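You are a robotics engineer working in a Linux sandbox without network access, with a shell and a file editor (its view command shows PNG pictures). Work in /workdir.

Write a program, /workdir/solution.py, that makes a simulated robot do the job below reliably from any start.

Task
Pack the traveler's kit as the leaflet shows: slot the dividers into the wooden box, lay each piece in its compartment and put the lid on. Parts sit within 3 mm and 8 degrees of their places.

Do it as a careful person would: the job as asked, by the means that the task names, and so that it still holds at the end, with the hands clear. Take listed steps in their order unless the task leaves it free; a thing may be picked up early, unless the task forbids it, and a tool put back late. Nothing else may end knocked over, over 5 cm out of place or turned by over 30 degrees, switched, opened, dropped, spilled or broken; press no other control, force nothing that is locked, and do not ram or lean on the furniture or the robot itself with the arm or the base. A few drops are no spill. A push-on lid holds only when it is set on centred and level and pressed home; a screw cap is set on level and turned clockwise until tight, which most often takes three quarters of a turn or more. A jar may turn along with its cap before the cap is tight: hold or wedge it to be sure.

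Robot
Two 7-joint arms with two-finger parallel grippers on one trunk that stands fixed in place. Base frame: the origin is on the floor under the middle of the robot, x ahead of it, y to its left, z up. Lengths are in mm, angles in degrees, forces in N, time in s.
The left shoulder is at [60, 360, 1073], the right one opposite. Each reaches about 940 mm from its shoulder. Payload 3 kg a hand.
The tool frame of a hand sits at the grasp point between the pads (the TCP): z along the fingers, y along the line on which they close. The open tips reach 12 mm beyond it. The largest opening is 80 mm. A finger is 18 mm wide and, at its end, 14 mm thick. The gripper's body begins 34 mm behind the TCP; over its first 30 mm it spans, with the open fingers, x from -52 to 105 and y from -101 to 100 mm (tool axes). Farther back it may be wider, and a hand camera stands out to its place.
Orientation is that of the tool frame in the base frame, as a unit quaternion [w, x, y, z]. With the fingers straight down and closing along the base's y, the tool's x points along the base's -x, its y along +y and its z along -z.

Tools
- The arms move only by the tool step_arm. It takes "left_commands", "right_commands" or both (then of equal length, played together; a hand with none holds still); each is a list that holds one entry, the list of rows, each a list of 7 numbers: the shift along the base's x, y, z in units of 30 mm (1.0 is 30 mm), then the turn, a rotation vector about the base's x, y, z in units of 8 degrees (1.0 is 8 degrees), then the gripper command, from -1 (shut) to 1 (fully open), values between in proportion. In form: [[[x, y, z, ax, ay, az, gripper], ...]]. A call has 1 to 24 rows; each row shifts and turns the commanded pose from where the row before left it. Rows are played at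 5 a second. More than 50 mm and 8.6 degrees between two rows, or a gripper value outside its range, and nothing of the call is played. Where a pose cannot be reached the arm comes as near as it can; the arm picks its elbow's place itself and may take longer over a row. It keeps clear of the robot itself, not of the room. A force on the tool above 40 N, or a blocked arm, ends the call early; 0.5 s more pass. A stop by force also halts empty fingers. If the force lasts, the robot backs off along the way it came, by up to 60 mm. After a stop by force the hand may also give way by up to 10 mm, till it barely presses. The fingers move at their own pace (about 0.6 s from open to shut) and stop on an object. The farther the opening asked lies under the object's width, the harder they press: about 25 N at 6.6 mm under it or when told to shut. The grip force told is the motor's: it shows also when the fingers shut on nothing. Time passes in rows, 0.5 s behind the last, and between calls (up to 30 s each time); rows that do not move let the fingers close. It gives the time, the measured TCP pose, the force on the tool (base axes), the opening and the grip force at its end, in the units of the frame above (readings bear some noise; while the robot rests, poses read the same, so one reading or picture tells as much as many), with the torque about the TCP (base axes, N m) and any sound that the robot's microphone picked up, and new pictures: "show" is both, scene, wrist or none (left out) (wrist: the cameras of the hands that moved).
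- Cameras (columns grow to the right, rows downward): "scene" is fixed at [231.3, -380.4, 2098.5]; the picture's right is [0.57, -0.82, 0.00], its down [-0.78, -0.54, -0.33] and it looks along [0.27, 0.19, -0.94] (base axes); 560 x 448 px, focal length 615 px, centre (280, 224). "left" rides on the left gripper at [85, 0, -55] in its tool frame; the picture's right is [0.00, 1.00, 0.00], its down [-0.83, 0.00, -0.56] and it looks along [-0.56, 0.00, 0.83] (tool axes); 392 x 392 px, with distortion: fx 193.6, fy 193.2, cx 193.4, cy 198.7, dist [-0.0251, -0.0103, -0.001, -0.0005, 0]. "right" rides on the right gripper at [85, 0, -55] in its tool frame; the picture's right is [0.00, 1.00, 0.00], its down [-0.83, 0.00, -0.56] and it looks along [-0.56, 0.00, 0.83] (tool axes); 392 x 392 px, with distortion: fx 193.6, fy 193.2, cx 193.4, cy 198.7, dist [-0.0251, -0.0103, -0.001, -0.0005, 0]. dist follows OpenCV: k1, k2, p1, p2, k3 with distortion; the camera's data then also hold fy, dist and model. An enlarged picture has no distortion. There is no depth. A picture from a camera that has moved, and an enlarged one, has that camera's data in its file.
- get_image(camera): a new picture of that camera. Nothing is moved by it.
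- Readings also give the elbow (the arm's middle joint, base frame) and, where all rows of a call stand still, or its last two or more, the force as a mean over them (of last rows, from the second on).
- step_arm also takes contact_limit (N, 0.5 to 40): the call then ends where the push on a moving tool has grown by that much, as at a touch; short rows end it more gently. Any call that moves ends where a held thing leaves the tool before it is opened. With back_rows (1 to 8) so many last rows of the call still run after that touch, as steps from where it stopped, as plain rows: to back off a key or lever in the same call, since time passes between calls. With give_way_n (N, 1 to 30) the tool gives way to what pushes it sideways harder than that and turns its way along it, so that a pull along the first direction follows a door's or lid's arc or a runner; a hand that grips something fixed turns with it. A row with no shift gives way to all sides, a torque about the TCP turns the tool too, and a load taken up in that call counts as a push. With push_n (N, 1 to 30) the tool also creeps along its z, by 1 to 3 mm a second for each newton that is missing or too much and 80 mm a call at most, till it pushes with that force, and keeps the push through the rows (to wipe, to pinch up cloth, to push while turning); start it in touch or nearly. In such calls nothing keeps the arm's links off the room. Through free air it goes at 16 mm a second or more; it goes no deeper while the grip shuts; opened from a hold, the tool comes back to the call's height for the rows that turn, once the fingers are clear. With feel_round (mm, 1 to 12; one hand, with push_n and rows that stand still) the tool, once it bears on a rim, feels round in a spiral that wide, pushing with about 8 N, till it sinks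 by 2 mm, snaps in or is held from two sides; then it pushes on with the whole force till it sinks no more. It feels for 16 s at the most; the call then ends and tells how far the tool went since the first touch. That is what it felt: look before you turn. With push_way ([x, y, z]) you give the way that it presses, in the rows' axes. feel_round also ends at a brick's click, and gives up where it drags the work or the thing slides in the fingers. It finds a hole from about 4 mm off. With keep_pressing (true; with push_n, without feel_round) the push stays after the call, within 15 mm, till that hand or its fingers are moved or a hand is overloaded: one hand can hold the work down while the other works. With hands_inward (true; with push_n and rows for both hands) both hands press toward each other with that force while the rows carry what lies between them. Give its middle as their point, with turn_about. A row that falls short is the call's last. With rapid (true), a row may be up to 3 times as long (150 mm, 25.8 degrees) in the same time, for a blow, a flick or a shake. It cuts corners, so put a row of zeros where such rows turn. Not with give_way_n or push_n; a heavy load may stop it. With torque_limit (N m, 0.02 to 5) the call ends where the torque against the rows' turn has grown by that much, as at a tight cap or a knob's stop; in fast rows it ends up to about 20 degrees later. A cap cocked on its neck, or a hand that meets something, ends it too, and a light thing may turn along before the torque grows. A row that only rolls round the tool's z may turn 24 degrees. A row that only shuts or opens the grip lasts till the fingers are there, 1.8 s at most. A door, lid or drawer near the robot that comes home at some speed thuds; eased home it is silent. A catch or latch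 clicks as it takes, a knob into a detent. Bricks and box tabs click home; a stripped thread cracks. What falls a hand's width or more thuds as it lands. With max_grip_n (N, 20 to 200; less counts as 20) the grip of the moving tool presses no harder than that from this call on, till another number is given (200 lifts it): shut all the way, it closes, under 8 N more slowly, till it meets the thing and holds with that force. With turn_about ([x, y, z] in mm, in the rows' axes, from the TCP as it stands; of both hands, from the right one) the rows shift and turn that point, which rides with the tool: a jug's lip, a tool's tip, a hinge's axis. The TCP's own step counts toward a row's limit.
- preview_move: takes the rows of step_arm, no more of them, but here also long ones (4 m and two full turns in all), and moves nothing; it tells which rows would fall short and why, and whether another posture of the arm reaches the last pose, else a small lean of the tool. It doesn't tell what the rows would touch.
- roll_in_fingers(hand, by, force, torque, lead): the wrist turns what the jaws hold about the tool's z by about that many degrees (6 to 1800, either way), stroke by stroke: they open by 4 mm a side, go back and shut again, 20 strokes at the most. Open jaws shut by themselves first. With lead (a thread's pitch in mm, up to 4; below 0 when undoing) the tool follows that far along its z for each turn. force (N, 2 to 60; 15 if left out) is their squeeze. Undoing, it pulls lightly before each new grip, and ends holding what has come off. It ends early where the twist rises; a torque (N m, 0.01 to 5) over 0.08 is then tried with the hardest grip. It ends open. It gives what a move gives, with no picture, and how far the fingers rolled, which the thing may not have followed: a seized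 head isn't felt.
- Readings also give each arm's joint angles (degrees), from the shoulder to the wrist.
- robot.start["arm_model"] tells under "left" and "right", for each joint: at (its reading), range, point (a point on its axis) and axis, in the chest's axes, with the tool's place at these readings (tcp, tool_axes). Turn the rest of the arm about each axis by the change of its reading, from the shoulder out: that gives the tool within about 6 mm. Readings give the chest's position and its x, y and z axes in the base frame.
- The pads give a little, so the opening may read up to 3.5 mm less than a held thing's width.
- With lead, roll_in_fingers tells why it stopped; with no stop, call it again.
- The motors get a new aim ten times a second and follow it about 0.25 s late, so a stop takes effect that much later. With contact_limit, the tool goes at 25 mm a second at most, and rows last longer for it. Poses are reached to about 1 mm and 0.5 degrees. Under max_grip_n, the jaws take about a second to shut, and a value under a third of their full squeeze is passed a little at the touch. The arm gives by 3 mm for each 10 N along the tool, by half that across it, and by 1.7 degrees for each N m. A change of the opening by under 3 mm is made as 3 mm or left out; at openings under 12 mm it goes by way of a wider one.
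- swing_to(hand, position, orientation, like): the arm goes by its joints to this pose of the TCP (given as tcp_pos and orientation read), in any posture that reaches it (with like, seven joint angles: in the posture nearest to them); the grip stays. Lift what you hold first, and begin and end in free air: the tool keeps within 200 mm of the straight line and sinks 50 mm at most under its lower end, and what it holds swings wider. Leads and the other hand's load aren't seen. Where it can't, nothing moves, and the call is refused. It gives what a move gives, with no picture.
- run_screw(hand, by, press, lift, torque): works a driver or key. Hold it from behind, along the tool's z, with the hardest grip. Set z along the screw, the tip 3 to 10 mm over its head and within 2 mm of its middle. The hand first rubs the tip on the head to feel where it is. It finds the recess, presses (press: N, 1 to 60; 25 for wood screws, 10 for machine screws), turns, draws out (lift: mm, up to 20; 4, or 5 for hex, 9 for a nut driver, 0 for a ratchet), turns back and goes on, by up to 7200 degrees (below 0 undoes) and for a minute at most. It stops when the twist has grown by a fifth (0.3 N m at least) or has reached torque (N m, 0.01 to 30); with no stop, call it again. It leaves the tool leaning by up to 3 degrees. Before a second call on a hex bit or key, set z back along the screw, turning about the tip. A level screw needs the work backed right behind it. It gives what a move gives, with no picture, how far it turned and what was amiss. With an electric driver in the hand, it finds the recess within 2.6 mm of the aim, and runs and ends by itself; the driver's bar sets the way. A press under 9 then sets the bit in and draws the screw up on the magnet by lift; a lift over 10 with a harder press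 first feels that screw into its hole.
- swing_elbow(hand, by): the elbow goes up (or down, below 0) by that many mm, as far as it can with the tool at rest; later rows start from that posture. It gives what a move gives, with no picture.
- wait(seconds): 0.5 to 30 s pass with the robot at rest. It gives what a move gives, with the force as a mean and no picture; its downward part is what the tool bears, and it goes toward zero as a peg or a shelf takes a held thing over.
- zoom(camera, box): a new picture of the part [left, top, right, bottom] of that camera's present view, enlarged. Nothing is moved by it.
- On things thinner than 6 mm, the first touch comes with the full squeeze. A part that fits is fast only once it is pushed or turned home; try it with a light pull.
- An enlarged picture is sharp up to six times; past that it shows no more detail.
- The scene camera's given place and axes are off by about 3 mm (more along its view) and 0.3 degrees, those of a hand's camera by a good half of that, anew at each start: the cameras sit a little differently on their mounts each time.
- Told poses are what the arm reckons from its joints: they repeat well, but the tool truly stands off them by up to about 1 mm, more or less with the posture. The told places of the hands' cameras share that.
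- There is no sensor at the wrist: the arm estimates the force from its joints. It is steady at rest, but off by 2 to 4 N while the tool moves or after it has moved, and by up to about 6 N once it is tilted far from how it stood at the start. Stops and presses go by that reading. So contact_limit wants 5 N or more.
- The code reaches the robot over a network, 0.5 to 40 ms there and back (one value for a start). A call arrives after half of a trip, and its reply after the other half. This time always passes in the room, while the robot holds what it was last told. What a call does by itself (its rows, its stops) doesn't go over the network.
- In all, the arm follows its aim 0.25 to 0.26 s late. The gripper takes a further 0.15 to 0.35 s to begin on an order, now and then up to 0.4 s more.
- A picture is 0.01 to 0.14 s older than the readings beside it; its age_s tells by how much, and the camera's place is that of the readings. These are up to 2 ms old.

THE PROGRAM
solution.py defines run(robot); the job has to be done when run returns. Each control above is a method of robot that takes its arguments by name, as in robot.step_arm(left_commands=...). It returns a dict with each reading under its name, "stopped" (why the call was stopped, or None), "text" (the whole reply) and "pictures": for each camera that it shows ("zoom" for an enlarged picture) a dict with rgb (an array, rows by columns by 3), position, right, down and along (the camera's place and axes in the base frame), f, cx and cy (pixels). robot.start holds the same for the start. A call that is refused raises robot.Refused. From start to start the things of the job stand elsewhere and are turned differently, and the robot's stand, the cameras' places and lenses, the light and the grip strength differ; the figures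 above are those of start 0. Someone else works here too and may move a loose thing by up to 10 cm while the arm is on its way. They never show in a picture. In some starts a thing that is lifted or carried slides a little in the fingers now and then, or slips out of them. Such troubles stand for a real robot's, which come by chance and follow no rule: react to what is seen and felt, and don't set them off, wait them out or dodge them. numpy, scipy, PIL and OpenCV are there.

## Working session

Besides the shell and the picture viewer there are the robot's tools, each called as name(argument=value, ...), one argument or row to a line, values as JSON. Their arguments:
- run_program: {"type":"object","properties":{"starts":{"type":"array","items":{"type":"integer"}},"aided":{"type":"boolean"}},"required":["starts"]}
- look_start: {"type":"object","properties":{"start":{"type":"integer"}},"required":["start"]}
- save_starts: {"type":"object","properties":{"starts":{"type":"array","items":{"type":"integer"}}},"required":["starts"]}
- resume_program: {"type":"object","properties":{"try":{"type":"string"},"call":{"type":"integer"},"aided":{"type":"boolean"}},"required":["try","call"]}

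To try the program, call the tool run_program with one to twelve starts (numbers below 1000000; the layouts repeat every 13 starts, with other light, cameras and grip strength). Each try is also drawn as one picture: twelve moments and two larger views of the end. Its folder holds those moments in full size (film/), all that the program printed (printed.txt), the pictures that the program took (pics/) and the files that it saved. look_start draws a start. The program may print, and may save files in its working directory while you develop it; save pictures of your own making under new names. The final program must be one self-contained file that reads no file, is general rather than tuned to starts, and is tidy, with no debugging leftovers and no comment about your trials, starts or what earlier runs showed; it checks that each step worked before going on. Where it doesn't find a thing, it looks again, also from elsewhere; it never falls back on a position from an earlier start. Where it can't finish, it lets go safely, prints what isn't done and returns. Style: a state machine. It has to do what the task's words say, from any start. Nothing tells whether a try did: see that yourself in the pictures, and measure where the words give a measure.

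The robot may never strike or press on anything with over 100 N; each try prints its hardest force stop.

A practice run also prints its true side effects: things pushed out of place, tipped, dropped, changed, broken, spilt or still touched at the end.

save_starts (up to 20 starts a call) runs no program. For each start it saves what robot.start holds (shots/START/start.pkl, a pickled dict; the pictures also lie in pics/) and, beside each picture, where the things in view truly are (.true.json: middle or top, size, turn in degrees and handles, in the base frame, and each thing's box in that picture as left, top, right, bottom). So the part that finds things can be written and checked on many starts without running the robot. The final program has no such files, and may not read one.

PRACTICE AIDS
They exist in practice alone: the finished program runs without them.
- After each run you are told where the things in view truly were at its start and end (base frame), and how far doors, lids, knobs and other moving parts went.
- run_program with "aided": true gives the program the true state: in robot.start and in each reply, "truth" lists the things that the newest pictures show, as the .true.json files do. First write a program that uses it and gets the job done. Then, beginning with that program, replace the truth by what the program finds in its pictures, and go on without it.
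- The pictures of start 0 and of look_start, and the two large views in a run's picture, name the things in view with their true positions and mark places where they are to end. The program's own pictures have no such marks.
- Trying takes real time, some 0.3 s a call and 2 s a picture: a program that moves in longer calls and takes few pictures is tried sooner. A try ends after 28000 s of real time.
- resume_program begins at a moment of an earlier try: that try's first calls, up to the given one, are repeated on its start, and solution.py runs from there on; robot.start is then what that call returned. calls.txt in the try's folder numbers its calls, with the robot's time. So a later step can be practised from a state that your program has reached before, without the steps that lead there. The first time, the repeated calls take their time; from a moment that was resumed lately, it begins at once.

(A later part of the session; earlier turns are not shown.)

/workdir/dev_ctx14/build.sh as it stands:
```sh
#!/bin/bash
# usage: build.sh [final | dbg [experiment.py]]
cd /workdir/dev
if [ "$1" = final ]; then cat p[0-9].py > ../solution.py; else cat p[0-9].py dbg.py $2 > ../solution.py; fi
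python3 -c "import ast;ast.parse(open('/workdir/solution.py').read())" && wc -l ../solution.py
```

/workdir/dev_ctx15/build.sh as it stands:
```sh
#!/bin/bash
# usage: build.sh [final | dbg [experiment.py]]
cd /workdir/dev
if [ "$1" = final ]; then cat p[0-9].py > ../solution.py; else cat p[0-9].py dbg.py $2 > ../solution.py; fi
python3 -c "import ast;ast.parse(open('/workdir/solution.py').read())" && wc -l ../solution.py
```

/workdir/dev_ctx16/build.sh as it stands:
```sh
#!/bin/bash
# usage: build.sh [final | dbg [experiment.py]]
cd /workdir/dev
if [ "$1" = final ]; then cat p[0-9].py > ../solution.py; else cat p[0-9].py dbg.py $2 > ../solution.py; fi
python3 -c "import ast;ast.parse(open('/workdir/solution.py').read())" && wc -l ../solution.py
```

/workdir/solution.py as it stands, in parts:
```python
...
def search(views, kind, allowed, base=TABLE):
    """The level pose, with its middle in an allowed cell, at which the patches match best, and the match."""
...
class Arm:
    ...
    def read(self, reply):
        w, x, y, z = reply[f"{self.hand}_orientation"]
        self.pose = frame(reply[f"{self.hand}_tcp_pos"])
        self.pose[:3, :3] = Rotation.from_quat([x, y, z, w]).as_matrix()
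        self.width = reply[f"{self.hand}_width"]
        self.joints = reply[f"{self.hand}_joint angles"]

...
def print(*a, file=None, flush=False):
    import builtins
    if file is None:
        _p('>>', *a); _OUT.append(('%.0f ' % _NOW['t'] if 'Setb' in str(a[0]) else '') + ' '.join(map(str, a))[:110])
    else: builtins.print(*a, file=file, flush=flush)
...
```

run_program(
  starts=[333,334,335,336,337,338,339],
  aided=true,
)

```text
start 333: the program ran to its end; ended at 800 s after 667 calls; force stops 0; side effects: none; picture: runs/072_start333/film.png
truly, at the start (base frame, mm): keepsake box middle [813.0, -147.0, 760.0], turned -80.0 degrees; long divider middle [665.0, 130.0, 755.0], turned -90.0 degrees; short divider middle [597.0, 129.0, 755.0], turned -90.0 degrees; short divider middle [631.0, 129.0, 755.0], turned -90.0 degrees; bee seal tin middle [715.0, -478.0, 748.0], turned -172.0 degrees; tree seal tin middle [795.0, -369.0, 748.0], turned 5.0 degrees; teal washi tape middle [791.0, -434.0, 747.0], turned -143.0 degrees; postage stamp box middle [655.0, -57.0, 748.0], turned 104.0 degrees; pink ticket bundle middle [605.0, -291.0, 748.0], turned -173.0 degrees; manila tag bundle middle [930.0, -338.0, 747.0], turned 133.0 degrees; red washi tape middle [855.0, -444.0, 747.0], turned 23.0 degrees; little brass key middle [618.0, -169.0, 753.0], turned -98.0 degrees; keepsake box lid middle [805.0, 127.0, 756.0], turned -94.0 degrees; divider rest middle [631.0, 129.0, 746.0], turned -90.0 degrees; key rest middle [617.0, -168.0, 745.0], turned -98.0 degrees; teal box inner wall middle [735.0, 327.0, 741.0], turned to -0.0 degrees (shut 90.0, open 0.0)
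truly, at the end (base frame, mm): keepsake box middle [765.0, -135.0, 760.0], turned -85.0 degrees; long divider middle [764.0, -135.0, 756.0], turned -85.0 degrees; short divider middle [766.0, -159.0, 756.0], turned -175.0 degrees; short divider middle [760.0, -90.0, 756.0], turned -175.0 degrees; tree seal tin middle [722.0, -60.0, 753.0], turned -85.0 degrees; teal washi tape middle [798.0, -121.0, 752.0], turned 132.0 degrees; postage stamp box middle [729.0, -128.0, 753.0], turned -85.0 degrees; pink ticket bundle middle [805.0, -201.0, 753.0], turned -85.0 degrees; manila tag bundle middle [737.0, -207.0, 752.0], turned -85.0 degrees; red washi tape middle [798.0, -122.0, 767.0], turned -62.0 degrees; little brass key middle [737.0, -208.0, 762.0], turned -85.0 degrees; keepsake box lid middle [765.0, -136.0, 790.0], turned -85.0 degrees; key rest middle [617.0, -168.0, 745.0], turned -98.0 degrees; teal box left front ear middle [607.0, 387.0, 741.0], turned to -0.0 degrees (shut 90.0, open 0.0); teal box left side middle [606.0, 489.0, 741.0], turned to 0.0 degrees (shut 90.0, open 0.0); teal box left back ear middle [607.0, 590.0, 741.0], turned to 0.0 degrees (shut 90.0, open 0.0)
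truly, parts that move: teal box inner wall turns from 90 (shut) to 0 (open) degrees: -0 at the start, -0 to -0 on the way, -0 at the end; teal box left front ear turns from 90 (shut) to 0 (open) degrees: -0 at the start, -0 to -0 on the way, -0 at the end; teal box left side turns from 90 (shut) to 0 (open) degrees: 0 at the start, 0 to 0 on the way, 0 at the end; teal box left back ear turns from 90 (shut) to 0 (open) degrees: 0 at the start, 0 to 0 on the way, 0 at the end; teal box wall top turns from 90 (shut) to 0 (open) degrees: -0 at the start, -0 to -0 on the way, -0 at the end
lon side 0.4 q0.98
fir side 0.3 q0.99
sec side 0.5 q0.97
321 bee  [-2.  -0.7] -1
pics 142 cpu 36

start 334: the program ran to its end; ended at 761 s after 612 calls; force stops 0; side effects: none; picture: runs/072_start334/film.png
truly, at the start (base frame, mm): keepsake box middle [778.0, -140.0, 760.0], turned 78.0 degrees; long divider middle [670.0, 150.0, 755.0], turned -97.0 degrees; short divider middle [602.0, 159.0, 755.0], turned -97.0 degrees; short divider middle [636.0, 155.0, 755.0], turned -97.0 degrees; bee seal tin middle [915.0, -200.0, 748.0], turned 169.0 degrees; tree seal tin middle [600.0, -487.0, 748.0], turned 44.0 degrees; teal washi tape middle [673.0, -336.0, 747.0], turned -7.0 degrees; postage stamp box middle [802.0, -320.0, 748.0], turned 177.0 degrees; pink ticket bundle middle [592.0, -380.0, 748.0], turned 179.0 degrees; manila tag bundle middle [900.0, -484.0, 747.0], turned -163.0 degrees; red washi tape middle [711.0, -440.0, 747.0], turned 116.0 degrees; little brass key middle [587.0, -82.0, 753.0], turned -78.0 degrees; keepsake box lid middle [805.0, 138.0, 756.0], turned -91.0 degrees; divider rest middle [636.0, 155.0, 746.0], turned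 -97.0 degrees; key rest middle [586.0, -81.0, 745.0], turned -78.0 degrees; teal box left front ear middle [607.0, 387.0, 741.0], turned to -0.0 degrees (shut 90.0, open 0.0)
truly, at the end (base frame, mm): keepsake box middle [748.0, -119.0, 760.0], turned 97.0 degrees; long divider middle [747.0, -119.0, 756.0], turned 97.0 degrees; short divider middle [753.0, -164.0, 756.0], turned -173.0 degrees; short divider middle [744.0, -96.0, 756.0], turned -173.0 degrees; teal washi tape middle [713.0, -134.0, 752.0], turned 91.0 degrees; postage stamp box middle [783.0, -125.0, 753.0], turned 97.0 degrees; pink ticket bundle middle [704.0, -56.0, 753.0], turned 97.0 degrees; manila tag bundle middle [772.0, -46.0, 752.0], turned 98.0 degrees; red washi tape middle [714.0, -134.0, 767.0], turned -146.0 degrees; little brass key middle [771.0, -45.0, 762.0], turned 97.0 degrees; keepsake box lid middle [748.0, -120.0, 790.0], turned -83.0 degrees; teal box left front ear middle [607.0, 387.0, 741.0], turned to -0.0 degrees (shut 90.0, open 0.0); teal box left side middle [606.0, 489.0, 741.0], turned to 0.0 degrees (shut 90.0, open 0.0); key rest middle [586.0, -81.0, 745.0], turned -78.0 degrees; teal box front wall middle [735.0, 387.0, 741.0], turned to -0.0 degrees (shut 90.0, open 0.0); teal box middle [735.0, 489.0, 741.0], turned 0.0 degrees
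truly, parts that move: teal box left front ear turns from 90 (shut) to 0 (open) degrees: -0 at the start, -0 to -0 on the way, -0 at the end; teal box left side turns from 90 (shut) to 0 (open) degrees: 0 at the start, 0 to 0 on the way, 0 at the end; teal box front wall turns from 90 (shut) to 0 (open) degrees: -0 at the start, -0 to -0 on the way, -0 at the end; teal box inner wall turns from 90 (shut) to 0 (open) degrees: -0 at the start, -0 to -0 on the way, -0 at the end; teal box wall top turns from 90 (shut) to 0 (open) degrees: -0 at the start, -0 to -0 on the way, -0 at the end
lon side 0.3 q0.97
fir side 0.3 q0.99
sec side 0.5 q0.99
pics 128 cpu 31

start 335: the program ran to its end; ended at 734 s after 603 calls; force stops 0; side effects: none; picture: runs/072_start335/film.png
truly, at the start (base frame, mm): keepsake box middle [822.0, -175.0, 760.0], turned -94.0 degrees; long divider middle [681.0, 100.0, 755.0], turned -98.0 degrees; short divider middle [613.0, 109.0, 755.0], turned -98.0 degrees; short divider middle [647.0, 104.0, 755.0], turned -98.0 degrees; bee seal tin middle [896.0, -469.0, 748.0], turned 110.0 degrees; tree seal tin middle [586.0, -432.0, 748.0], turned -15.0 degrees; teal washi tape middle [693.0, -348.0, 747.0], turned 130.0 degrees; postage stamp box middle [684.0, -201.0, 748.0], turned -83.0 degrees; pink ticket bundle middle [707.0, -427.0, 748.0], turned 46.0 degrees; manila tag bundle middle [858.0, -379.0, 747.0], turned 159.0 degrees; red washi tape middle [698.0, -513.0, 747.0], turned 148.0 degrees; little brass key middle [594.0, -101.0, 753.0], turned -77.0 degrees; keepsake box lid middle [826.0, 84.0, 756.0], turned -89.0 degrees; divider rest middle [647.0, 104.0, 746.0], turned -98.0 degrees; teal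 box inner wall middle [735.0, 277.0, 741.0], turned to -0.0 degrees (shut 90.0, open 0.0); teal box left front ear middle [607.0, 337.0, 741.0], turned to -0.0 degrees (shut 90.0, open 0.0)
truly, at the end (base frame, mm): keepsake box middle [705.0, -163.0, 760.0], turned -94.0 degrees; long divider middle [705.0, -163.0, 756.0], turned -94.0 degrees; short divider middle [703.0, -187.0, 756.0], turned 176.0 degrees; short divider middle [708.0, -118.0, 756.0], turned 176.0 degrees; bee seal tin middle [744.0, -86.0, 753.0], turned -94.0 degrees; postage stamp box middle [672.0, -151.0, 753.0], turned -94.0 degrees; manila tag bundle middle [666.0, -229.0, 752.0], turned -94.0 degrees; little brass key middle [666.0, -230.0, 762.0], turned -94.0 degrees; keepsake box lid middle [706.0, -163.0, 790.0], turned -94.0 degrees; teal box left side middle [606.0, 439.0, 741.0], turned to 0.0 degrees (shut 90.0, open 0.0); teal box left front ear middle [607.0, 337.0, 741.0], turned to -0.0 degrees (shut 90.0, open 0.0); teal box left back ear middle [607.0, 540.0, 741.0], turned to 0.0 degrees (shut 90.0, open 0.0); key rest middle [593.0, -100.0, 745.0], turned -77.0 degrees; teal box middle [735.0, 439.0, 741.0], turned 0.0 degrees; teal box front wall middle [735.0, 337.0, 741.0], turned to -0.0 degrees (shut 90.0, open 0.0); teal box back wall middle [735.0, 541.0, 741.0], turned to -0.0 degrees (shut 90.0, open 0.0)
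truly, parts that move: teal box inner wall turns from 90 (shut) to 0 (open) degrees: -0 at the start, -0 to -0 on the way, -0 at the end; teal box left front ear turns from 90 (shut) to 0 (open) degrees: -0 at the start, -0 to -0 on the way, -0 at the end; teal box left side turns from 90 (shut) to 0 (open) degrees: 0 at the start, 0 to 0 on the way, 0 at the end; teal box left back ear turns from 90 (shut) to 0 (open) degrees: 0 at the start, 0 to 0 on the way, 0 at the end; teal box wall top turns from 90 (shut) to 0 (open) degrees: -0 at the start, -0 to -0 on the way, -0 at the end; teal box front wall turns from 90 (shut) to 0 (open) degrees: -0 at the start, -0 to -0 on the way, -0 at the end; teal box back wall turns from 90 (shut) to 0 (open) degrees: -0 at the start, -0 to -0 on the way, -0 at the end
lon side 0.3 q0.97
fir side 0.5 q0.98
sec side 0.6 q0.97
pics 129 cpu 32

start 336: the program ran to its end; ended at 805 s after 641 calls; force stops 0; side effects: none; picture: runs/072_start336/film.png
truly, at the start (base frame, mm): keepsake box middle [800.0, -153.0, 760.0], turned 43.0 degrees; long divider middle [637.0, 121.0, 755.0], turned -89.0 degrees; short divider middle [569.0, 120.0, 755.0], turned -89.0 degrees; short divider middle [603.0, 120.0, 755.0], turned -89.0 degrees; bee seal tin middle [570.0, -193.0, 748.0], turned -122.0 degrees; tree seal tin middle [805.0, -473.0, 748.0], turned 10.0 degrees; teal washi tape middle [684.0, -462.0, 747.0], turned -25.0 degrees; postage stamp box middle [651.0, -357.0, 748.0], turned 68.0 degrees; pink ticket bundle middle [609.0, -70.0, 748.0], turned 13.0 degrees; manila tag bundle middle [883.0, -423.0, 747.0], turned 5.0 degrees; red washi tape middle [842.0, -347.0, 747.0], turned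 -36.0 degrees; little brass key middle [631.0, -161.0, 753.0], turned -90.0 degrees; keepsake box lid middle [810.0, 127.0, 756.0], turned -96.0 degrees; divider rest middle [603.0, 120.0, 746.0], turned -89.0 degrees; key rest middle [630.0, -160.0, 745.0], turned -90.0 degrees; teal box left front ear middle [607.0, 387.0, 741.0], turned to -0.0 degrees (shut 90.0, open 0.0)
truly, at the end (base frame, mm): keepsake box middle [762.0, -142.0, 760.0], turned 89.0 degrees; long divider middle [763.0, -142.0, 756.0], turned 89.0 degrees; short divider middle [763.0, -118.0, 756.0], turned 179.0 degrees; short divider middle [761.0, -187.0, 756.0], turned 179.0 degrees; bee seal tin middle [726.0, -220.0, 753.0], turned 89.0 degrees; tree seal tin middle [794.0, -221.0, 753.0], turned 88.0 degrees; teal washi tape middle [727.0, -151.0, 752.0], turned 169.0 degrees; postage stamp box middle [796.0, -154.0, 753.0], turned 89.0 degrees; pink ticket bundle middle [729.0, -72.0, 753.0], turned 89.0 degrees; manila tag bundle middle [798.0, -74.0, 752.0], turned 89.0 degrees; red washi tape middle [728.0, -152.0, 767.0], turned 127.0 degrees; little brass key middle [798.0, -72.0, 762.0], turned 89.0 degrees; keepsake box lid middle [763.0, -142.0, 790.0], turned -91.0 degrees; teal box left front ear middle [607.0, 387.0, 741.0], turned to -0.0 degrees (shut 90.0, open 0.0); teal box left side middle [606.0, 489.0, 741.0], turned to 0.0 degrees (shut 90.0, open 0.0); key rest middle [630.0, -160.0, 745.0], turned -90.0 degrees
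truly, parts that move: teal box left front ear turns from 90 (shut) to 0 (open) degrees: -0 at the start, -0 to -0 on the way, -0 at the end; teal box left side turns from 90 (shut) to 0 (open) degrees: 0 at the start, 0 to 0 on the way, 0 at the end; teal box inner wall turns from 90 (shut) to 0 (open) degrees: -0 at the start, -0 to -0 on the way, -0 at the end; teal box wall top turns from 90 (shut) to 0 (open) degrees: -0 at the start, -0 to -0 on the way, -0 at the end
lon side 0.3 q0.96
fir side 0.3 q0.99
sec side 0.5 q0.97
pics 132 cpu 33

start 337: the program ran to its end; ended at 738 s after 609 calls; force stops 0; side effects: none; picture: runs/072_start337/film.png
truly, at the start (base frame, mm): keepsake box middle [775.0, -137.0, 760.0], turned -86.0 degrees; long divider middle [689.0, 146.0, 755.0], turned -77.0 degrees; short divider middle [623.0, 131.0, 755.0], turned -77.0 degrees; short divider middle [656.0, 139.0, 755.0], turned -77.0 degrees; bee seal tin middle [892.0, -321.0, 748.0], turned 44.0 degrees; tree seal tin middle [646.0, -256.0, 748.0], turned -50.0 degrees; teal washi tape middle [608.0, -353.0, 747.0], turned 137.0 degrees; postage stamp box middle [620.0, -162.0, 748.0], turned -90.0 degrees; pink ticket bundle middle [692.0, -425.0, 748.0], turned 68.0 degrees; manila tag bundle middle [794.0, -384.0, 747.0], turned -18.0 degrees; red washi tape middle [908.0, -162.0, 747.0], turned -176.0 degrees; little brass key middle [610.0, -80.0, 753.0], turned -112.0 degrees; keepsake box lid middle [825.0, 146.0, 756.0], turned -87.0 degrees; divider rest middle [656.0, 139.0, 746.0], turned -77.0 degrees; key rest middle [610.0, -79.0, 745.0], turned -112.0 degrees; teal box inner wall middle [735.0, 327.0, 741.0], turned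 to -0.0 degrees (shut 90.0, open 0.0)
truly, at the end (base frame, mm): keepsake box middle [743.0, -116.0, 760.0], turned -86.0 degrees; long divider middle [743.0, -116.0, 756.0], turned -86.0 degrees; short divider middle [745.0, -140.0, 756.0], turned -176.0 degrees; short divider middle [740.0, -72.0, 756.0], turned -176.0 degrees; bee seal tin middle [773.0, -35.0, 753.0], turned -85.0 degrees; tree seal tin middle [704.0, -40.0, 753.0], turned -87.0 degrees; teal washi tape middle [777.0, -103.0, 752.0], turned 51.0 degrees; postage stamp box middle [708.0, -107.0, 753.0], turned -86.0 degrees; pink ticket bundle middle [782.0, -183.0, 753.0], turned -87.0 degrees; manila tag bundle middle [713.0, -188.0, 752.0], turned -86.0 degrees; red washi tape middle [777.0, -103.0, 767.0], turned -115.0 degrees; little brass key middle [714.0, -188.0, 762.0], turned -86.0 degrees; keepsake box lid middle [743.0, -116.0, 790.0], turned -86.0 degrees; teal box left front ear middle [607.0, 387.0, 741.0], turned to -0.0 degrees (shut 90.0, open 0.0); teal box left side middle [606.0, 489.0, 741.0], turned to 0.0 degrees (shut 90.0, open 0.0); teal box left back ear middle [607.0, 590.0, 741.0], turned to 0.0 degrees (shut 90.0, open 0.0)
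truly, parts that move: teal box inner wall turns from 90 (shut) to 0 (open) degrees: -0 at the start, -0 to -0 on the way, -0 at the end; teal box left front ear turns from 90 (shut) to 0 (open) degrees: -0 at the start, -0 to -0 on the way, -0 at the end; teal box left side turns from 90 (shut) to 0 (open) degrees: 0 at the start, 0 to 0 on the way, 0 at the end; teal box left back ear turns from 90 (shut) to 0 (open) degrees: 0 at the start, 0 to 0 on the way, 0 at the end; teal box wall top turns from 90 (shut) to 0 (open) degrees: -0 at the start, -0 to -0 on the way, -0 at the end
lon side 0.3 q0.98
fir side 0.4 q0.97
sec side 0.4 q0.97
342 tree [3.3 1. ] 1
pics 132 cpu 34

start 338: the program ran to its end; ended at 771 s after 628 calls; force stops 0; side effects: none; picture: runs/072_start338/film.png
truly, at the start (base frame, mm): keepsake box middle [772.0, -143.0, 760.0], turned -89.0 degrees; long divider middle [668.0, 153.0, 755.0], turned -99.0 degrees; short divider middle [601.0, 164.0, 755.0], turned -99.0 degrees; short divider middle [634.0, 158.0, 755.0], turned -99.0 degrees; bee seal tin middle [771.0, -343.0, 748.0], turned 51.0 degrees; tree seal tin middle [694.0, -400.0, 748.0], turned 107.0 degrees; teal washi tape middle [836.0, -382.0, 747.0], turned -91.0 degrees; postage stamp box middle [629.0, -236.0, 748.0], turned -45.0 degrees; pink ticket bundle middle [592.0, -390.0, 748.0], turned 144.0 degrees; manila tag bundle middle [644.0, -482.0, 747.0], turned 40.0 degrees; red washi tape middle [806.0, -471.0, 747.0], turned -8.0 degrees; little brass key middle [615.0, -28.0, 753.0], turned -84.0 degrees; keepsake box lid middle [825.0, 128.0, 756.0], turned -89.0 degrees; divider rest middle [634.0, 158.0, 746.0], turned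 -99.0 degrees; key rest middle [613.0, -27.0, 745.0], turned -84.0 degrees; teal box left front ear middle [607.0, 387.0, 741.0], turned to -0.0 degrees (shut 90.0, open 0.0)
truly, at the end (base frame, mm): keepsake box middle [738.0, -123.0, 760.0], turned -89.0 degrees; long divider middle [737.0, -123.0, 756.0], turned -89.0 degrees; short divider middle [737.0, -79.0, 756.0], turned -179.0 degrees; short divider middle [738.0, -147.0, 756.0], turned -179.0 degrees; bee seal tin middle [771.0, -43.0, 753.0], turned -89.0 degrees; teal washi tape middle [771.0, -112.0, 752.0], turned -179.0 degrees; postage stamp box middle [702.0, -113.0, 753.0], turned -89.0 degrees; little brass key middle [704.0, -194.0, 762.0], turned -90.0 degrees; keepsake box lid middle [738.0, -124.0, 790.0], turned -89.0 degrees; teal box left front ear middle [607.0, 387.0, 741.0], turned to -0.0 degrees (shut 90.0, open 0.0); teal box left side middle [606.0, 489.0, 741.0], turned to 0.0 degrees (shut 90.0, open 0.0); teal box left back ear middle [607.0, 590.0, 741.0], turned to 0.0 degrees (shut 90.0, open 0.0); teal box front wall middle [735.0, 387.0, 741.0], turned to -0.0 degrees (shut 90.0, open 0.0); teal box middle [735.0, 489.0, 741.0], turned 0.0 degrees; key rest middle [613.0, -27.0, 745.0], turned -84.0 degrees; teal box wall top middle [735.0, 357.0, 741.0], turned to -0.0 degrees (shut 90.0, open 0.0)
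truly, parts that move: teal box left front ear turns from 90 (shut) to 0 (open) degrees: -0 at the start, -0 to -0 on the way, -0 at the end; teal box left side turns from 90 (shut) to 0 (open) degrees: 0 at the start, 0 to 0 on the way, 0 at the end; teal box left back ear turns from 90 (shut) to 0 (open) degrees: 0 at the start, 0 to 0 on the way, 0 at the end; teal box inner wall turns from 90 (shut) to 0 (open) degrees: -0 at the start, -0 to -0 on the way, -0 at the end; teal box wall top turns from 90 (shut) to 0 (open) degrees: -0 at the start, -0 to -0 on the way, -0 at the end; teal box front wall turns from 90 (shut) to 0 (open) degrees: -0 at the start, -0 to -0 on the way, -0 at the end
lon side 0.2 q0.98
fir side 0.2 q0.97
sec side 0.5 q0.99
352 Setback: the fingers found no teal tape.
pics 136 cpu 36

start 339: the program ran to its end; ended at 801 s after 657 calls; force stops 1, the hardest at 40 N; side effects: none; picture: runs/072_start339/film.png
truly, at the start (base frame, mm): keepsake box middle [795.0, -131.0, 760.0], turned -92.0 degrees; long divider middle [671.0, 136.0, 755.0], turned -79.0 degrees; short divider middle [605.0, 123.0, 755.0], turned -79.0 degrees; short divider middle [638.0, 130.0, 755.0], turned -79.0 degrees; bee seal tin middle [896.0, -335.0, 748.0], turned 111.0 degrees; tree seal tin middle [833.0, -459.0, 748.0], turned 161.0 degrees; teal washi tape middle [913.0, -122.0, 747.0], turned 162.0 degrees; postage stamp box middle [613.0, -37.0, 748.0], turned -133.0 degrees; pink ticket bundle middle [627.0, -424.0, 748.0], turned 36.0 degrees; manila tag bundle middle [781.0, -364.0, 747.0], turned -44.0 degrees; red washi tape middle [600.0, -257.0, 747.0], turned -128.0 degrees; little brass key middle [671.0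, -240.0, 753.0], turned -73.0 degrees; keepsake box lid middle [824.0, 148.0, 756.0], turned -105.0 degrees; key rest middle [670.0, -239.0, 745.0], turned -73.0 degrees; divider rest middle [638.0, 130.0, 746.0], turned -79.0 degrees; teal box left front ear middle [607.0, 387.0, 741.0], turned to -0.0 degrees (shut 90.0, open 0.0)
truly, at the end (base frame, mm): keepsake box middle [689.0, -72.0, 760.0], turned -57.0 degrees; long divider middle [689.0, -72.0, 756.0], turned -57.0 degrees; short divider middle [665.0, -34.0, 756.0], turned -147.0 degrees; short divider middle [702.0, -92.0, 756.0], turned -147.0 degrees; bee seal tin middle [676.0, 13.0, 753.0], turned -57.0 degrees; tree seal tin middle [617.0, -25.0, 753.0], turned -57.0 degrees; postage stamp box middle [655.0, -82.0, 753.0], turned -56.0 degrees; pink ticket bundle middle [756.0, -112.0, 753.0], turned -57.0 degrees; manila tag bundle middle [699.0, -148.0, 752.0], turned -56.0 degrees; red washi tape middle [713.0, -44.0, 767.0], turned 176.0 degrees; little brass key middle [699.0, -149.0, 762.0], turned -57.0 degrees; keepsake box lid middle [690.0, -72.0, 790.0], turned -57.0 degrees; key rest middle [670.0, -239.0, 745.0], turned -73.0 degrees; teal box left front ear middle [607.0, 387.0, 741.0], turned to -0.0 degrees (shut 90.0, open 0.0); teal box left side middle [606.0, 489.0, 741.0], turned to 0.0 degrees (shut 90.0, open 0.0); teal box left back ear middle [607.0, 590.0, 741.0], turned to 0.0 degrees (shut 90.0, open 0.0)
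truly, parts that move: teal box left front ear turns from 90 (shut) to 0 (open) degrees: -0 at the start, -0 to -0 on the way, -0 at the end; teal box left side turns from 90 (shut) to 0 (open) degrees: 0 at the start, 0 to 0 on the way, 0 at the end; teal box inner wall turns from 90 (shut) to 0 (open) degrees: -0 at the start, -0 to -0 on the way, -0 at the end; teal box wall top turns from 90 (shut) to 0 (open) degrees: -0 at the start, -0 to -0 on the way, -0 at the end; teal box left back ear turns from 90 (shut) to 0 (open) degrees: 0 at the start, 0 to 0 on the way, 0 at the end
lon side 0.7 q0.97
fir side 0.4 q0.99
sec side 0.4 q0.98
pics 139 cpu 42
```

```bash
cd /workdir; awk '{print $3}' /tmp/simplan.txt | sort | uniq -c; grep -v " ok " /tmp/simplan.txt | cut -c1-200
```

```text
     52 ok
```

```bash
cd /workdir && n=$(grep -n "passed its limit at 40" runs/072_start339/log.txt | head -1 | cut -d: -f1); sed -n "$((n-12)),$((n+8))p" runs/072_start339/log.txt | sed 's/ q \[[^]]*\]//; s/ \+/ /g' | cut -c1-190; grep STATE runs/072_start339/log.txt | awk '{printf "%s:%s ", $1, $3}' | cut -c1-900
```

```text
 197.8 STATE choose first short divider
 199.8 #139 step_ r n6 [648.4, 137.3, 910.6] yaw 40.2 lean 0.1 w 79.9 F [1.8, -0.2, -0.5] 
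 200.9 sign second short divider 0.0
 200.9 ident60 second short divider v[26] q0.93 [637.1 129.6 744. ] 101.8/0.0 moved [0.9 0.1 0. ] 0.3 err [ 0.1 -0.4 0. ] 179.8 tilt 0
 200.9 STATE plan_packing second short divider
 200.9 STATE fetch second short divider
 203.6 #142 step_ r n11 [633.6, 147.9, 910.2] yaw 102.0 lean 0.2 w 40.0 F [-0.5, -0.5, -1.1] 
 204.7 #143 swing r n0 [632.9, 148.4, 909.6] yaw 101.8 lean 0.1 w 40.0 F [-0.6, 0.9, -0.2] 
 205.9 #144 step_ r n3 [633.5, 148.5, 827.7] yaw 101.8 lean 0.1 w 40.0 F [1.0, 1.2, -2.0] 
 206.9 fit61 second short divider v[27] q1.00 [637.1 129.6 744. ] 101.8/0.0 moved [0. 0.1 0. ] -0.0 err [ 0.1 -0.4 0. ] 179.8 tilt 0
 208.3 #147 step_ r n3 [633.7, 148.3, 784.7] yaw 101.8 lean 0.1 w 15.8 F [0.8, -1.7, -0.5] 
 210.0 #148 step_ r n6 [633.6, 148.3, 766.9] yaw 101.8 lean 0.1 w 15.8 F [-0.3, 0.3, -0.6] {'contact_limit': 10} 
 211.0 #149 step_ r n1 [633.5, 148.5, 767.7] yaw 101.8 lean 0.3 w 2.9 F [1.0, 0.2, -0.1] stopped in row 1 (right hand): the force on the tool passed its limit at 40 N (the readings are from 
 212.3 #150 step_ r n4 [633.0, 148.3, 782.2] yaw 101.9 lean 0.3 w 2.2 F [-0.1, -0.6, -1.6] 
 212.3 STATE level second short divider
 213.4 #151 step_ r n3 [633.4, 148.7, 831.6] yaw 101.9 lean 0.3 w 2.2 F [1.4, -1.1, -0.3] 
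 216.5 #152 step_ r n13 [725.7, -21.2, 831.3] yaw 28.6 lean 0.3 w 2.2 F [-0.7, 0.6, -0.6] 
 217.6 #153 swing r n0 [725.9, -20.6, 832.5] yaw 28.1 lean 0.3 w 2.2 F [0.5, -0.1, -0.4] 
 220.5 #154 step_ r n13 [726.3, -20.7, 803.6] yaw 28.1 lean 0.3 w 2.2 F [0.4, 0.4, 0.2] {'contact_limit': 12} stopped in row 12 (right hand): the force on the tool changed by as much as was 
 221.8 #155 step_ r n4 [726.7, -20.5, 803.6] yaw 28.1 lean 0.3 w 2.2 F [-0.8, 0.5, 0.4] {'contact_limit': 12} stopped in row 4 (right hand): the force on the tool changed by as much as was a
 221.8 STATE slot second short divider
0.0:begin 3.8:survey 59.7:choose 59.7:slide_box 96.9:choose 100.5:plan_packing 100.5:fetch 111.8:level 121.3:slot 140.3:choose 140.3:verify_divider 150.2:choose 154.1:plan_packing 154.1:fetch 165.2:level 174.7:slot 193.2:choose 193.2:verify_divider 197.8:choose 200.9:plan_packing 200.9:fetch 212.3:level 221.8:slot 240.8:choose 240.8:verify_divider 245.9:choose 250.8:plan_packing 250.8:plan_clearing 250.8:fetch 262.8:stage 269.3:choose 274.5:plan_packing 274.5:fetch 287.5:lay 307.9:choose 307.9:verify_piece 317.7:choose 323.1:plan_packing 323.1:fetch 338.2:lay 356.4:choose 356.4:verify_piece 362.0:choose 365.9:plan_packing 365.9:plan_clearing 365.9:choose 372.6:plan_clearing 372.6:fetch 386.6:stage 397.5:choose 397.5:slide_box 432.6:choose 436.4:plan_packing 436.4:plan_clearing 436.4:fetch 454.8:stage 464.3:choose 477.3:plan_packing 477.3:fetch 489.3:lay 502.6:choose 502.6:verify_piece 50
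```

```bash
cd /workdir && cat dev/p0.py dev/p1.py
```

```text
"""Packs the traveler's kit: dividers into the box, each piece into its compartment, lid on.

Lengths are in mm and angles in degrees. A pose is a 4 x 4 matrix in the base frame; a thing's
own frame lies in the middle of its underside, with x along its length.
"""
import copy
import itertools
from collections import Counter
from contextlib import suppress
from dataclasses import dataclass

import cv2
import numpy as np
from scipy.spatial.transform import Rotation

TABLE = 740.0
UP = np.array([0.0, 0.0, 1.0])


# --------------------------------------------------------------------------------- geometry

def frame(position=(0, 0, 0), yaw=0.0, pitch=0.0, roll=0.0):
    pose = np.eye(4)
    pose[:3, :3] = Rotation.from_euler("ZYX", [yaw, pitch, roll], degrees=True).as_matrix()
    pose[:3, 3] = position
    return pose


def shifted(pose, by):
    """The pose moved along the base's axes."""
    pose = pose.copy()
    pose[:3, 3] += by
    return pose


def apply(pose, points):
    return np.asarray(points, float) @ pose[:3, :3].T + pose[:3, 3]


def inverse(pose):
    return np.linalg.inv(pose)


def yaw_of(pose):
    return float(np.degrees(np.arctan2(pose[1, 0], pose[0, 0])))


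def laid_on(z, pose):
    """The pose made level, at that height."""
    return frame((*pose[:2, 3], z), yaw_of(pose))


def same_way(pose, other):
    """The pose, turned end for end if it then points more like the other."""
    return pose @ frame(yaw=180 * (pose[:3, 0] @ other[:3, 0] < 0))


def lean_of(pose):
    return float(np.degrees(np.arccos(np.clip(abs(pose[2, 2]), 0, 1))))


def wrap(angle, period=360.0):
    return (angle + period / 2) % period - period / 2


def heading(angle):
    angle = np.radians(angle)
    return np.stack([np.cos(angle), np.sin(angle), 0 * angle], -1)


def rotation_vector(matrix):
    return Rotation.from_matrix(matrix).as_rotvec(degrees=True)


def turn_from(start, end):
    """The rotation vector, in the base's axes, that leads from one pose to the other."""
    return rotation_vector(end[:3, :3] @ start[:3, :3].T)


def rotation_matrix(vector):
    return Rotation.from_rotvec(vector, degrees=True).as_matrix()


def unit(vectors):
    return vectors / np.maximum(np.linalg.norm(vectors, axis=-1, keepdims=True), 1e-9)


def grid(*axes):
    return np.stack(np.meshgrid(*axes, indexing="ij"), -1).reshape(-1, len(axes)).astype(float)


def span(low, high, step):
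    return np.linspace(low, high, int(np.ceil(abs(high - low) / step)) + 1)


def oblong(length, width, x=0.0, y=0.0):
    return np.array([[-1, -1], [1, -1], [1, 1], [-1, 1]]) * [length / 2, width / 2] + [x, y]


def disc(diameter, x=0.0, y=0.0):
    return heading(np.arange(0, 360, 7.5))[:, :2] * diameter / 2 + [x, y]


def at_height(outline, z):
    return np.column_stack([outline, np.full(len(outline), float(z))])


# ------------------------------------------------------------------------------- the things

def rim(outline, z, step, side=1, face=1):
    """Edge points round an outline, as rows of point, tangent and the normals of the two faces there.

    side is 1 for an outer wall and -1 for an inner one; face is 1 for a top edge and -1 for a foot.
    """
    legs = np.roll(outline, -1, axis=0) - outline
    ends = np.concatenate([[0], np.cumsum(np.linalg.norm(legs, axis=1))])
    if len(outline) == 4:
        way = np.concatenate([np.linspace(a, b, 2 * max(int((b - a) / step), 4) + 1)[1::2]
                              for a, b in zip(ends, ends[1:])])
    else:
        way = np.arange(step / 2, ends[-1], step)
    leg = np.searchsorted(ends, way) - 1
    tangents = unit(legs[leg])
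    points = outline[leg] + tangents * (way - ends[leg])[:, None]
    return np.hstack([at_height(points, z), at_height(tangents, 0),
                      at_height(side * tangents[:, ::-1] * [1, -1], 0), at_height(0 * points, face)])


def prism(outline, height, step):
    """The edges of a body that stands on this outline."""
    edges = [rim(outline, height, step), rim(outline, 0, 2 * step, face=-1)]
    if len(outline) == 4:
        edges += [[[x, y, z, *UP, np.sign(x), 0, 0, 0, np.sign(y), 0]]
                  for x, y in outline for z in np.linspace(2, height - 2, 6)]
    return np.vstack(edges)


def block(length, width, top, x=0.0, y=0.0, bottom=0.0):
    return x, y, length, width, bottom, top


@dataclass
class Kind:
    """What a thing looks like.

    patches: (outline, colour, weight) in the plane at the height face; each is painted over those before.
    turn: the turn after which the patches repeat, 0 for a round thing.
    marks: lines of points across a detail that tells one end from the other.
    golden: whether it glints, so that its edges are told by their yellow alone.
    """
    size: tuple
    edges: np.ndarray
    face: float
    patches: list
    turn: float = 180.0
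    round: bool = False
    blocks: list = None
    marks: list = ()
    golden: bool = False

    def __post_init__(self):
        self.blocks = self.blocks or [block(*self.size)]

    def outline(self, margin=0.0):
        length, width = self.size[0] + 2 * margin, self.size[1] + 2 * margin
        return disc(length) if self.round else oblong(length, width)


def flat_piece(size, colour, edges=(), patches=(), marks=()):
    outline = oblong(*size[:2])
    return Kind(size, np.vstack([prism(outline, size[2], 1.5), *edges]), size[2],
                [(oblong(size[0] + 18, size[1] + 18), colour, -1), (outline, colour, 1), *patches], marks=marks)


def tape(colour):
    edges = np.vstack([prism(disc(35.2), 15, 1.2), rim(disc(25), 15, 1.2, side=-1)])
    patches = [(disc(52), colour, -1), (disc(35), colour, 1.2), (disc(22), colour, -0.4)]
    return Kind((35, 35, 15), edges, 15, patches, turn=0, round=True)


SEAL = np.interp(np.arange(360), np.arange(0, 360, 6), [  # a wax seal's radius, degree by degree
    174, 174, 173, 170, 168, 166, 165, 164, 164, 164, 164, 164, 163, 162, 161, 161, 161, 162, 163, 166,
    168, 170, 171, 171, 169, 167, 163, 160, 157, 155, 156, 162, 170, 177, 179, 174, 169, 166, 164, 164,
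    164, 164, 165, 166, 167, 168, 167, 167, 165, 163, 160, 158, 157, 157, 158, 161, 164, 168, 171, 173,
], period=360) / 10


def tin(colour):
    seal = heading(np.arange(0, 360, 6))[:, :2] * SEAL[::6, None]
    edges = np.vstack([prism(disc(39.7), 12.5, 1.5), rim(seal, 14, 0.8)])
    return Kind((40, 40, 16), edges, 14, [(disc(50), colour, -1.3), (disc(32), colour, 1)], turn=0, round=True)


def divider(length, notches=()):
    patches = [(oblong(length + 14, 20), "wood", -1), (oblong(length, 5), "wood", 1)]
    return Kind((length, 3, 22), prism(oblong(length, 3), 22, 1.5), 22, patches,
                marks=[grid(span(x - 5, x + 5, 0.4), [0], [22]) for x in notches])


def key():
    bow = disc(1) * [15.4, 18] + [30.1, 0]
    hole = disc(1)[::-1] * [9.2, 12.2] + [30.1, 0]
    shaft, bit = rim(oblong(49, 3.9, -13.4), 2.2, 1.2), rim(oblong(6.8, 5.8, -31.1, -4.9), 4, 1)
    edges = np.vstack([shaft[shaft[:, 6] < 0.5], bit[bit[:, 7] < 0.5], rim(bow, 2.2, 1), rim(hole, 2.2, 1)])
    patches = [(oblong(92, 30), "wood", -1), (oblong(76, 5), "wood", 1), (bow, "wood", 1), (hole, "wood", -1)]
    return Kind((76, 18, 4.5), edges, 2.2, patches, turn=360, golden=True,
                blocks=[block(76, 5, 4.5), block(16, 19, 4, 30.1), block(8, 7, 4.5, -31, -5)])


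FLOOR, RIB_TOP, RIM, LIP = 5.0, 26.0, 40.0, 6.0
CROSS_SLOTS = (-45.0, 24.0)
WALLS = [block(237, 6, RIM, 0, 70.5), block(237, 6, RIM, 0, -70.5),
         block(6, 147, RIM, 115.5), block(6, 147, RIM, -115.5)]
RIBS = [block(12, 5, RIB_TOP, x, y) for x in CROSS_SLOTS for y in (-65, 65)]
RIBS += [block(5, 12, RIB_TOP, x) for x in (-110, 110)]
KNOB, KNOB_TOP = 22.0, 32.0

KINDS = {
    "box": Kind((237, 147, RIM),
                np.vstack([rim(oblong(237, 147), RIM, 4), rim(oblong(225, 135), RIM, 4, side=-1),
                           rim(oblong(225, 135), FLOOR, 7, side=-1, face=-1), rim(oblong(237, 147), 0, 7, face=-1)]),
                20, [(oblong(275, 185), "red", -1), (oblong(222, 132), "red", 1.4)],
                blocks=[*WALLS, *RIBS, block(237, 147, FLOOR)],
                marks=[grid(span(x - 8, x + 8, 0.5), [y], [RIB_TOP]) for x in CROSS_SLOTS for y in (-64.5, 64.5)]),
    "lid": Kind((237, 147, 11), np.vstack([rim(oblong(237, 147), 11, 4), rim(oblong(214, 124), 11, 4)]),
                11, [(oblong(262, 172), "wood", -0.5), (oblong(237, 147), "wood", 1), (oblong(214, 124), "wood", -0.5),
                     (oblong(214, 124), "white", 0.5)],
                blocks=[block(237, 147, 11), block(KNOB, KNOB, KNOB_TOP)]),
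    "divider rest": Kind((110, 100, 12),
                         np.vstack([rim(oblong(110, 100), 4, 3), rim(oblong(12, 100, -40), 12, 3),
                                    rim(oblong(12, 100, 40), 12, 3)]),
                         8, [(oblong(140, 130), "wood", -1), (oblong(110, 100), "wood", 1.2)],
                         blocks=[block(110, 100, 4), block(12, 100, 12, -40), block(12, 100, 12, 40)]),
    "key rest": Kind((70, 32, 11),
                     np.vstack([rim(oblong(70, 32), 3, 2), rim(oblong(8, 31, -27), 11, 2),
                                rim(oblong(8, 31, 27), 11, 2)]),
                     7, [(oblong(92, 52), "wood", -1), (oblong(70, 32), "wood", 1)],
                     blocks=[block(70, 32, 3), block(8, 32, 11, -27), block(8, 32, 11, 27)]),
    "long divider": divider(224, CROSS_SLOTS),
    "first short divider": divider(134),
    "second short divider": divider(134),
    "bee tin": tin("wood"),
    "tree tin": tin("green"),
    "teal tape": tape("teal"),
    "stamp box": flat_piece((46, 33, 15.7), "blue", [rim(oblong(19.1, 25.1, x), 16, 2) for x in (-10.6, 10.6)],
                            [(oblong(39, 24), "blue", -0.3)]),
    "pink tickets": flat_piece((63.6, 31.6, 16), "pink", marks=[grid([x], span(-8, 8, 0.4), [16]) for x in (-24, -23)]),
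    "manila tags": flat_piece((70, 35, 14.7), "yellow", marks=[grid([-27], span(-7, 7, 0.4), [15])]),
    "red tape": tape("red"),
    "key": key(),
}

PLACES = {  # in the box's frame, in the leaflet's order
    "long divider": frame((0, 0, FLOOR)),
    "first short divider": frame((CROSS_SLOTS[0], 0, FLOOR), 90),
    "second short divider": frame((CROSS_SLOTS[1], 0, FLOOR), 90),
    "bee tin": frame((-79.5, 34.5, FLOOR)),
    "tree tin": frame((-79.5, -34.5, FLOOR)),
    "teal tape": frame((-10.5, 34.5, FLOOR)),
    "stamp box": frame((-10.5, -34.5, FLOOR)),
    "pink tickets": frame((69, 34.5, FLOOR)),
    "manila tags": frame((69, -34.5, FLOOR)),
    "red tape": frame((-10.5, 34.5, FLOOR + 15)),
    "key": frame((69, -34.5, FLOOR + 14.7)),
    "lid": frame((0, 0, RIM - LIP)),
}
DIVIDERS = list(PLACES)[:3]
PIECES = list(PLACES)[3:-1]
NOTCHES = {name: [(x, 17) for x in CROSS_SLOTS] if name == "long divider" else [(0, 5)] for name in DIVIDERS}
LIES_ON = {"red tape": "teal tape", "key": "manila tags"}


def lies_flat(pose):
    """Whether a divider at this pose lies or leans on a face rather than standing on its edge."""
    return abs(pose[2, 1]) > 0.5


def spine(pose):
    """The frame in a divider's middle that follows its slope but not its roll."""
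    return frame(apply(pose, (0, 0, 11)), yaw_of(pose), -np.degrees(np.arcsin(pose[2, 0])))


def upper_face(pose):
    """The middle of a flat divider's upper face, in its own frame and with z pointing out of it."""
    return frame((0, 1.5 * np.sign(pose[2, 1]), 11), roll=-90 * np.sign(pose[2, 1]))
```

```bash
cd /workdir && dev/build.sh final && awk 'length>120' solution.py; python3 -m pyflakes solution.py 2>&1 | head; python3 - <<'E'
import ast,re
src=open('/workdir/solution.py').read(); t=ast.parse(src)
names=[n.name for n in ast.walk(t) if isinstance(n,(ast.FunctionDef,ast.ClassDef))]
for n in t.body:
    if isinstance(n,ast.Assign):
        for x in ast.walk(n.targets[0]):
            if isinstance(x,ast.Name): names.append(x.id)
    if isinstance(n,(ast.Import,ast.ImportFrom)): names+= [a.asname or a.name for a in n.names]
print('unused:',[n for n in names if len(re.findall(r'\b'+re.escape(n)+r'\b',src))<2])
print([l.strip() for l in src.split('\n') if re.search(r'\b(trial|start \d|run \d|debug|TODO|truth|open\(|print\()',l)])
E
grep -n "self\.arm\.travel" dev/p5.py | wc -l; grep -n " arm\.travel" dev/p5.py | wc -l
```

```text
2407 ../solution.py
python3.13: No module named pyflakes
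unused: ['__post_init__']
['trials = random.uniform(-1, 1, (2500, len(ranges)))', 'trials[0] = 0', 'index = np.rint(2 * (trials * ranges) @ slopes.T).astype(int) + middle', 'best = trials[np.argsort(-scores)[:60]]', 'trials = np.clip(np.vstack([best, np.tile(best, (20, 1)) + spread]), -1, 1)', 'print(f"Setback: {setback}.")', 'print("Not done:", ", ".join(packer.unchecked + packer.todo))']
19
1
```

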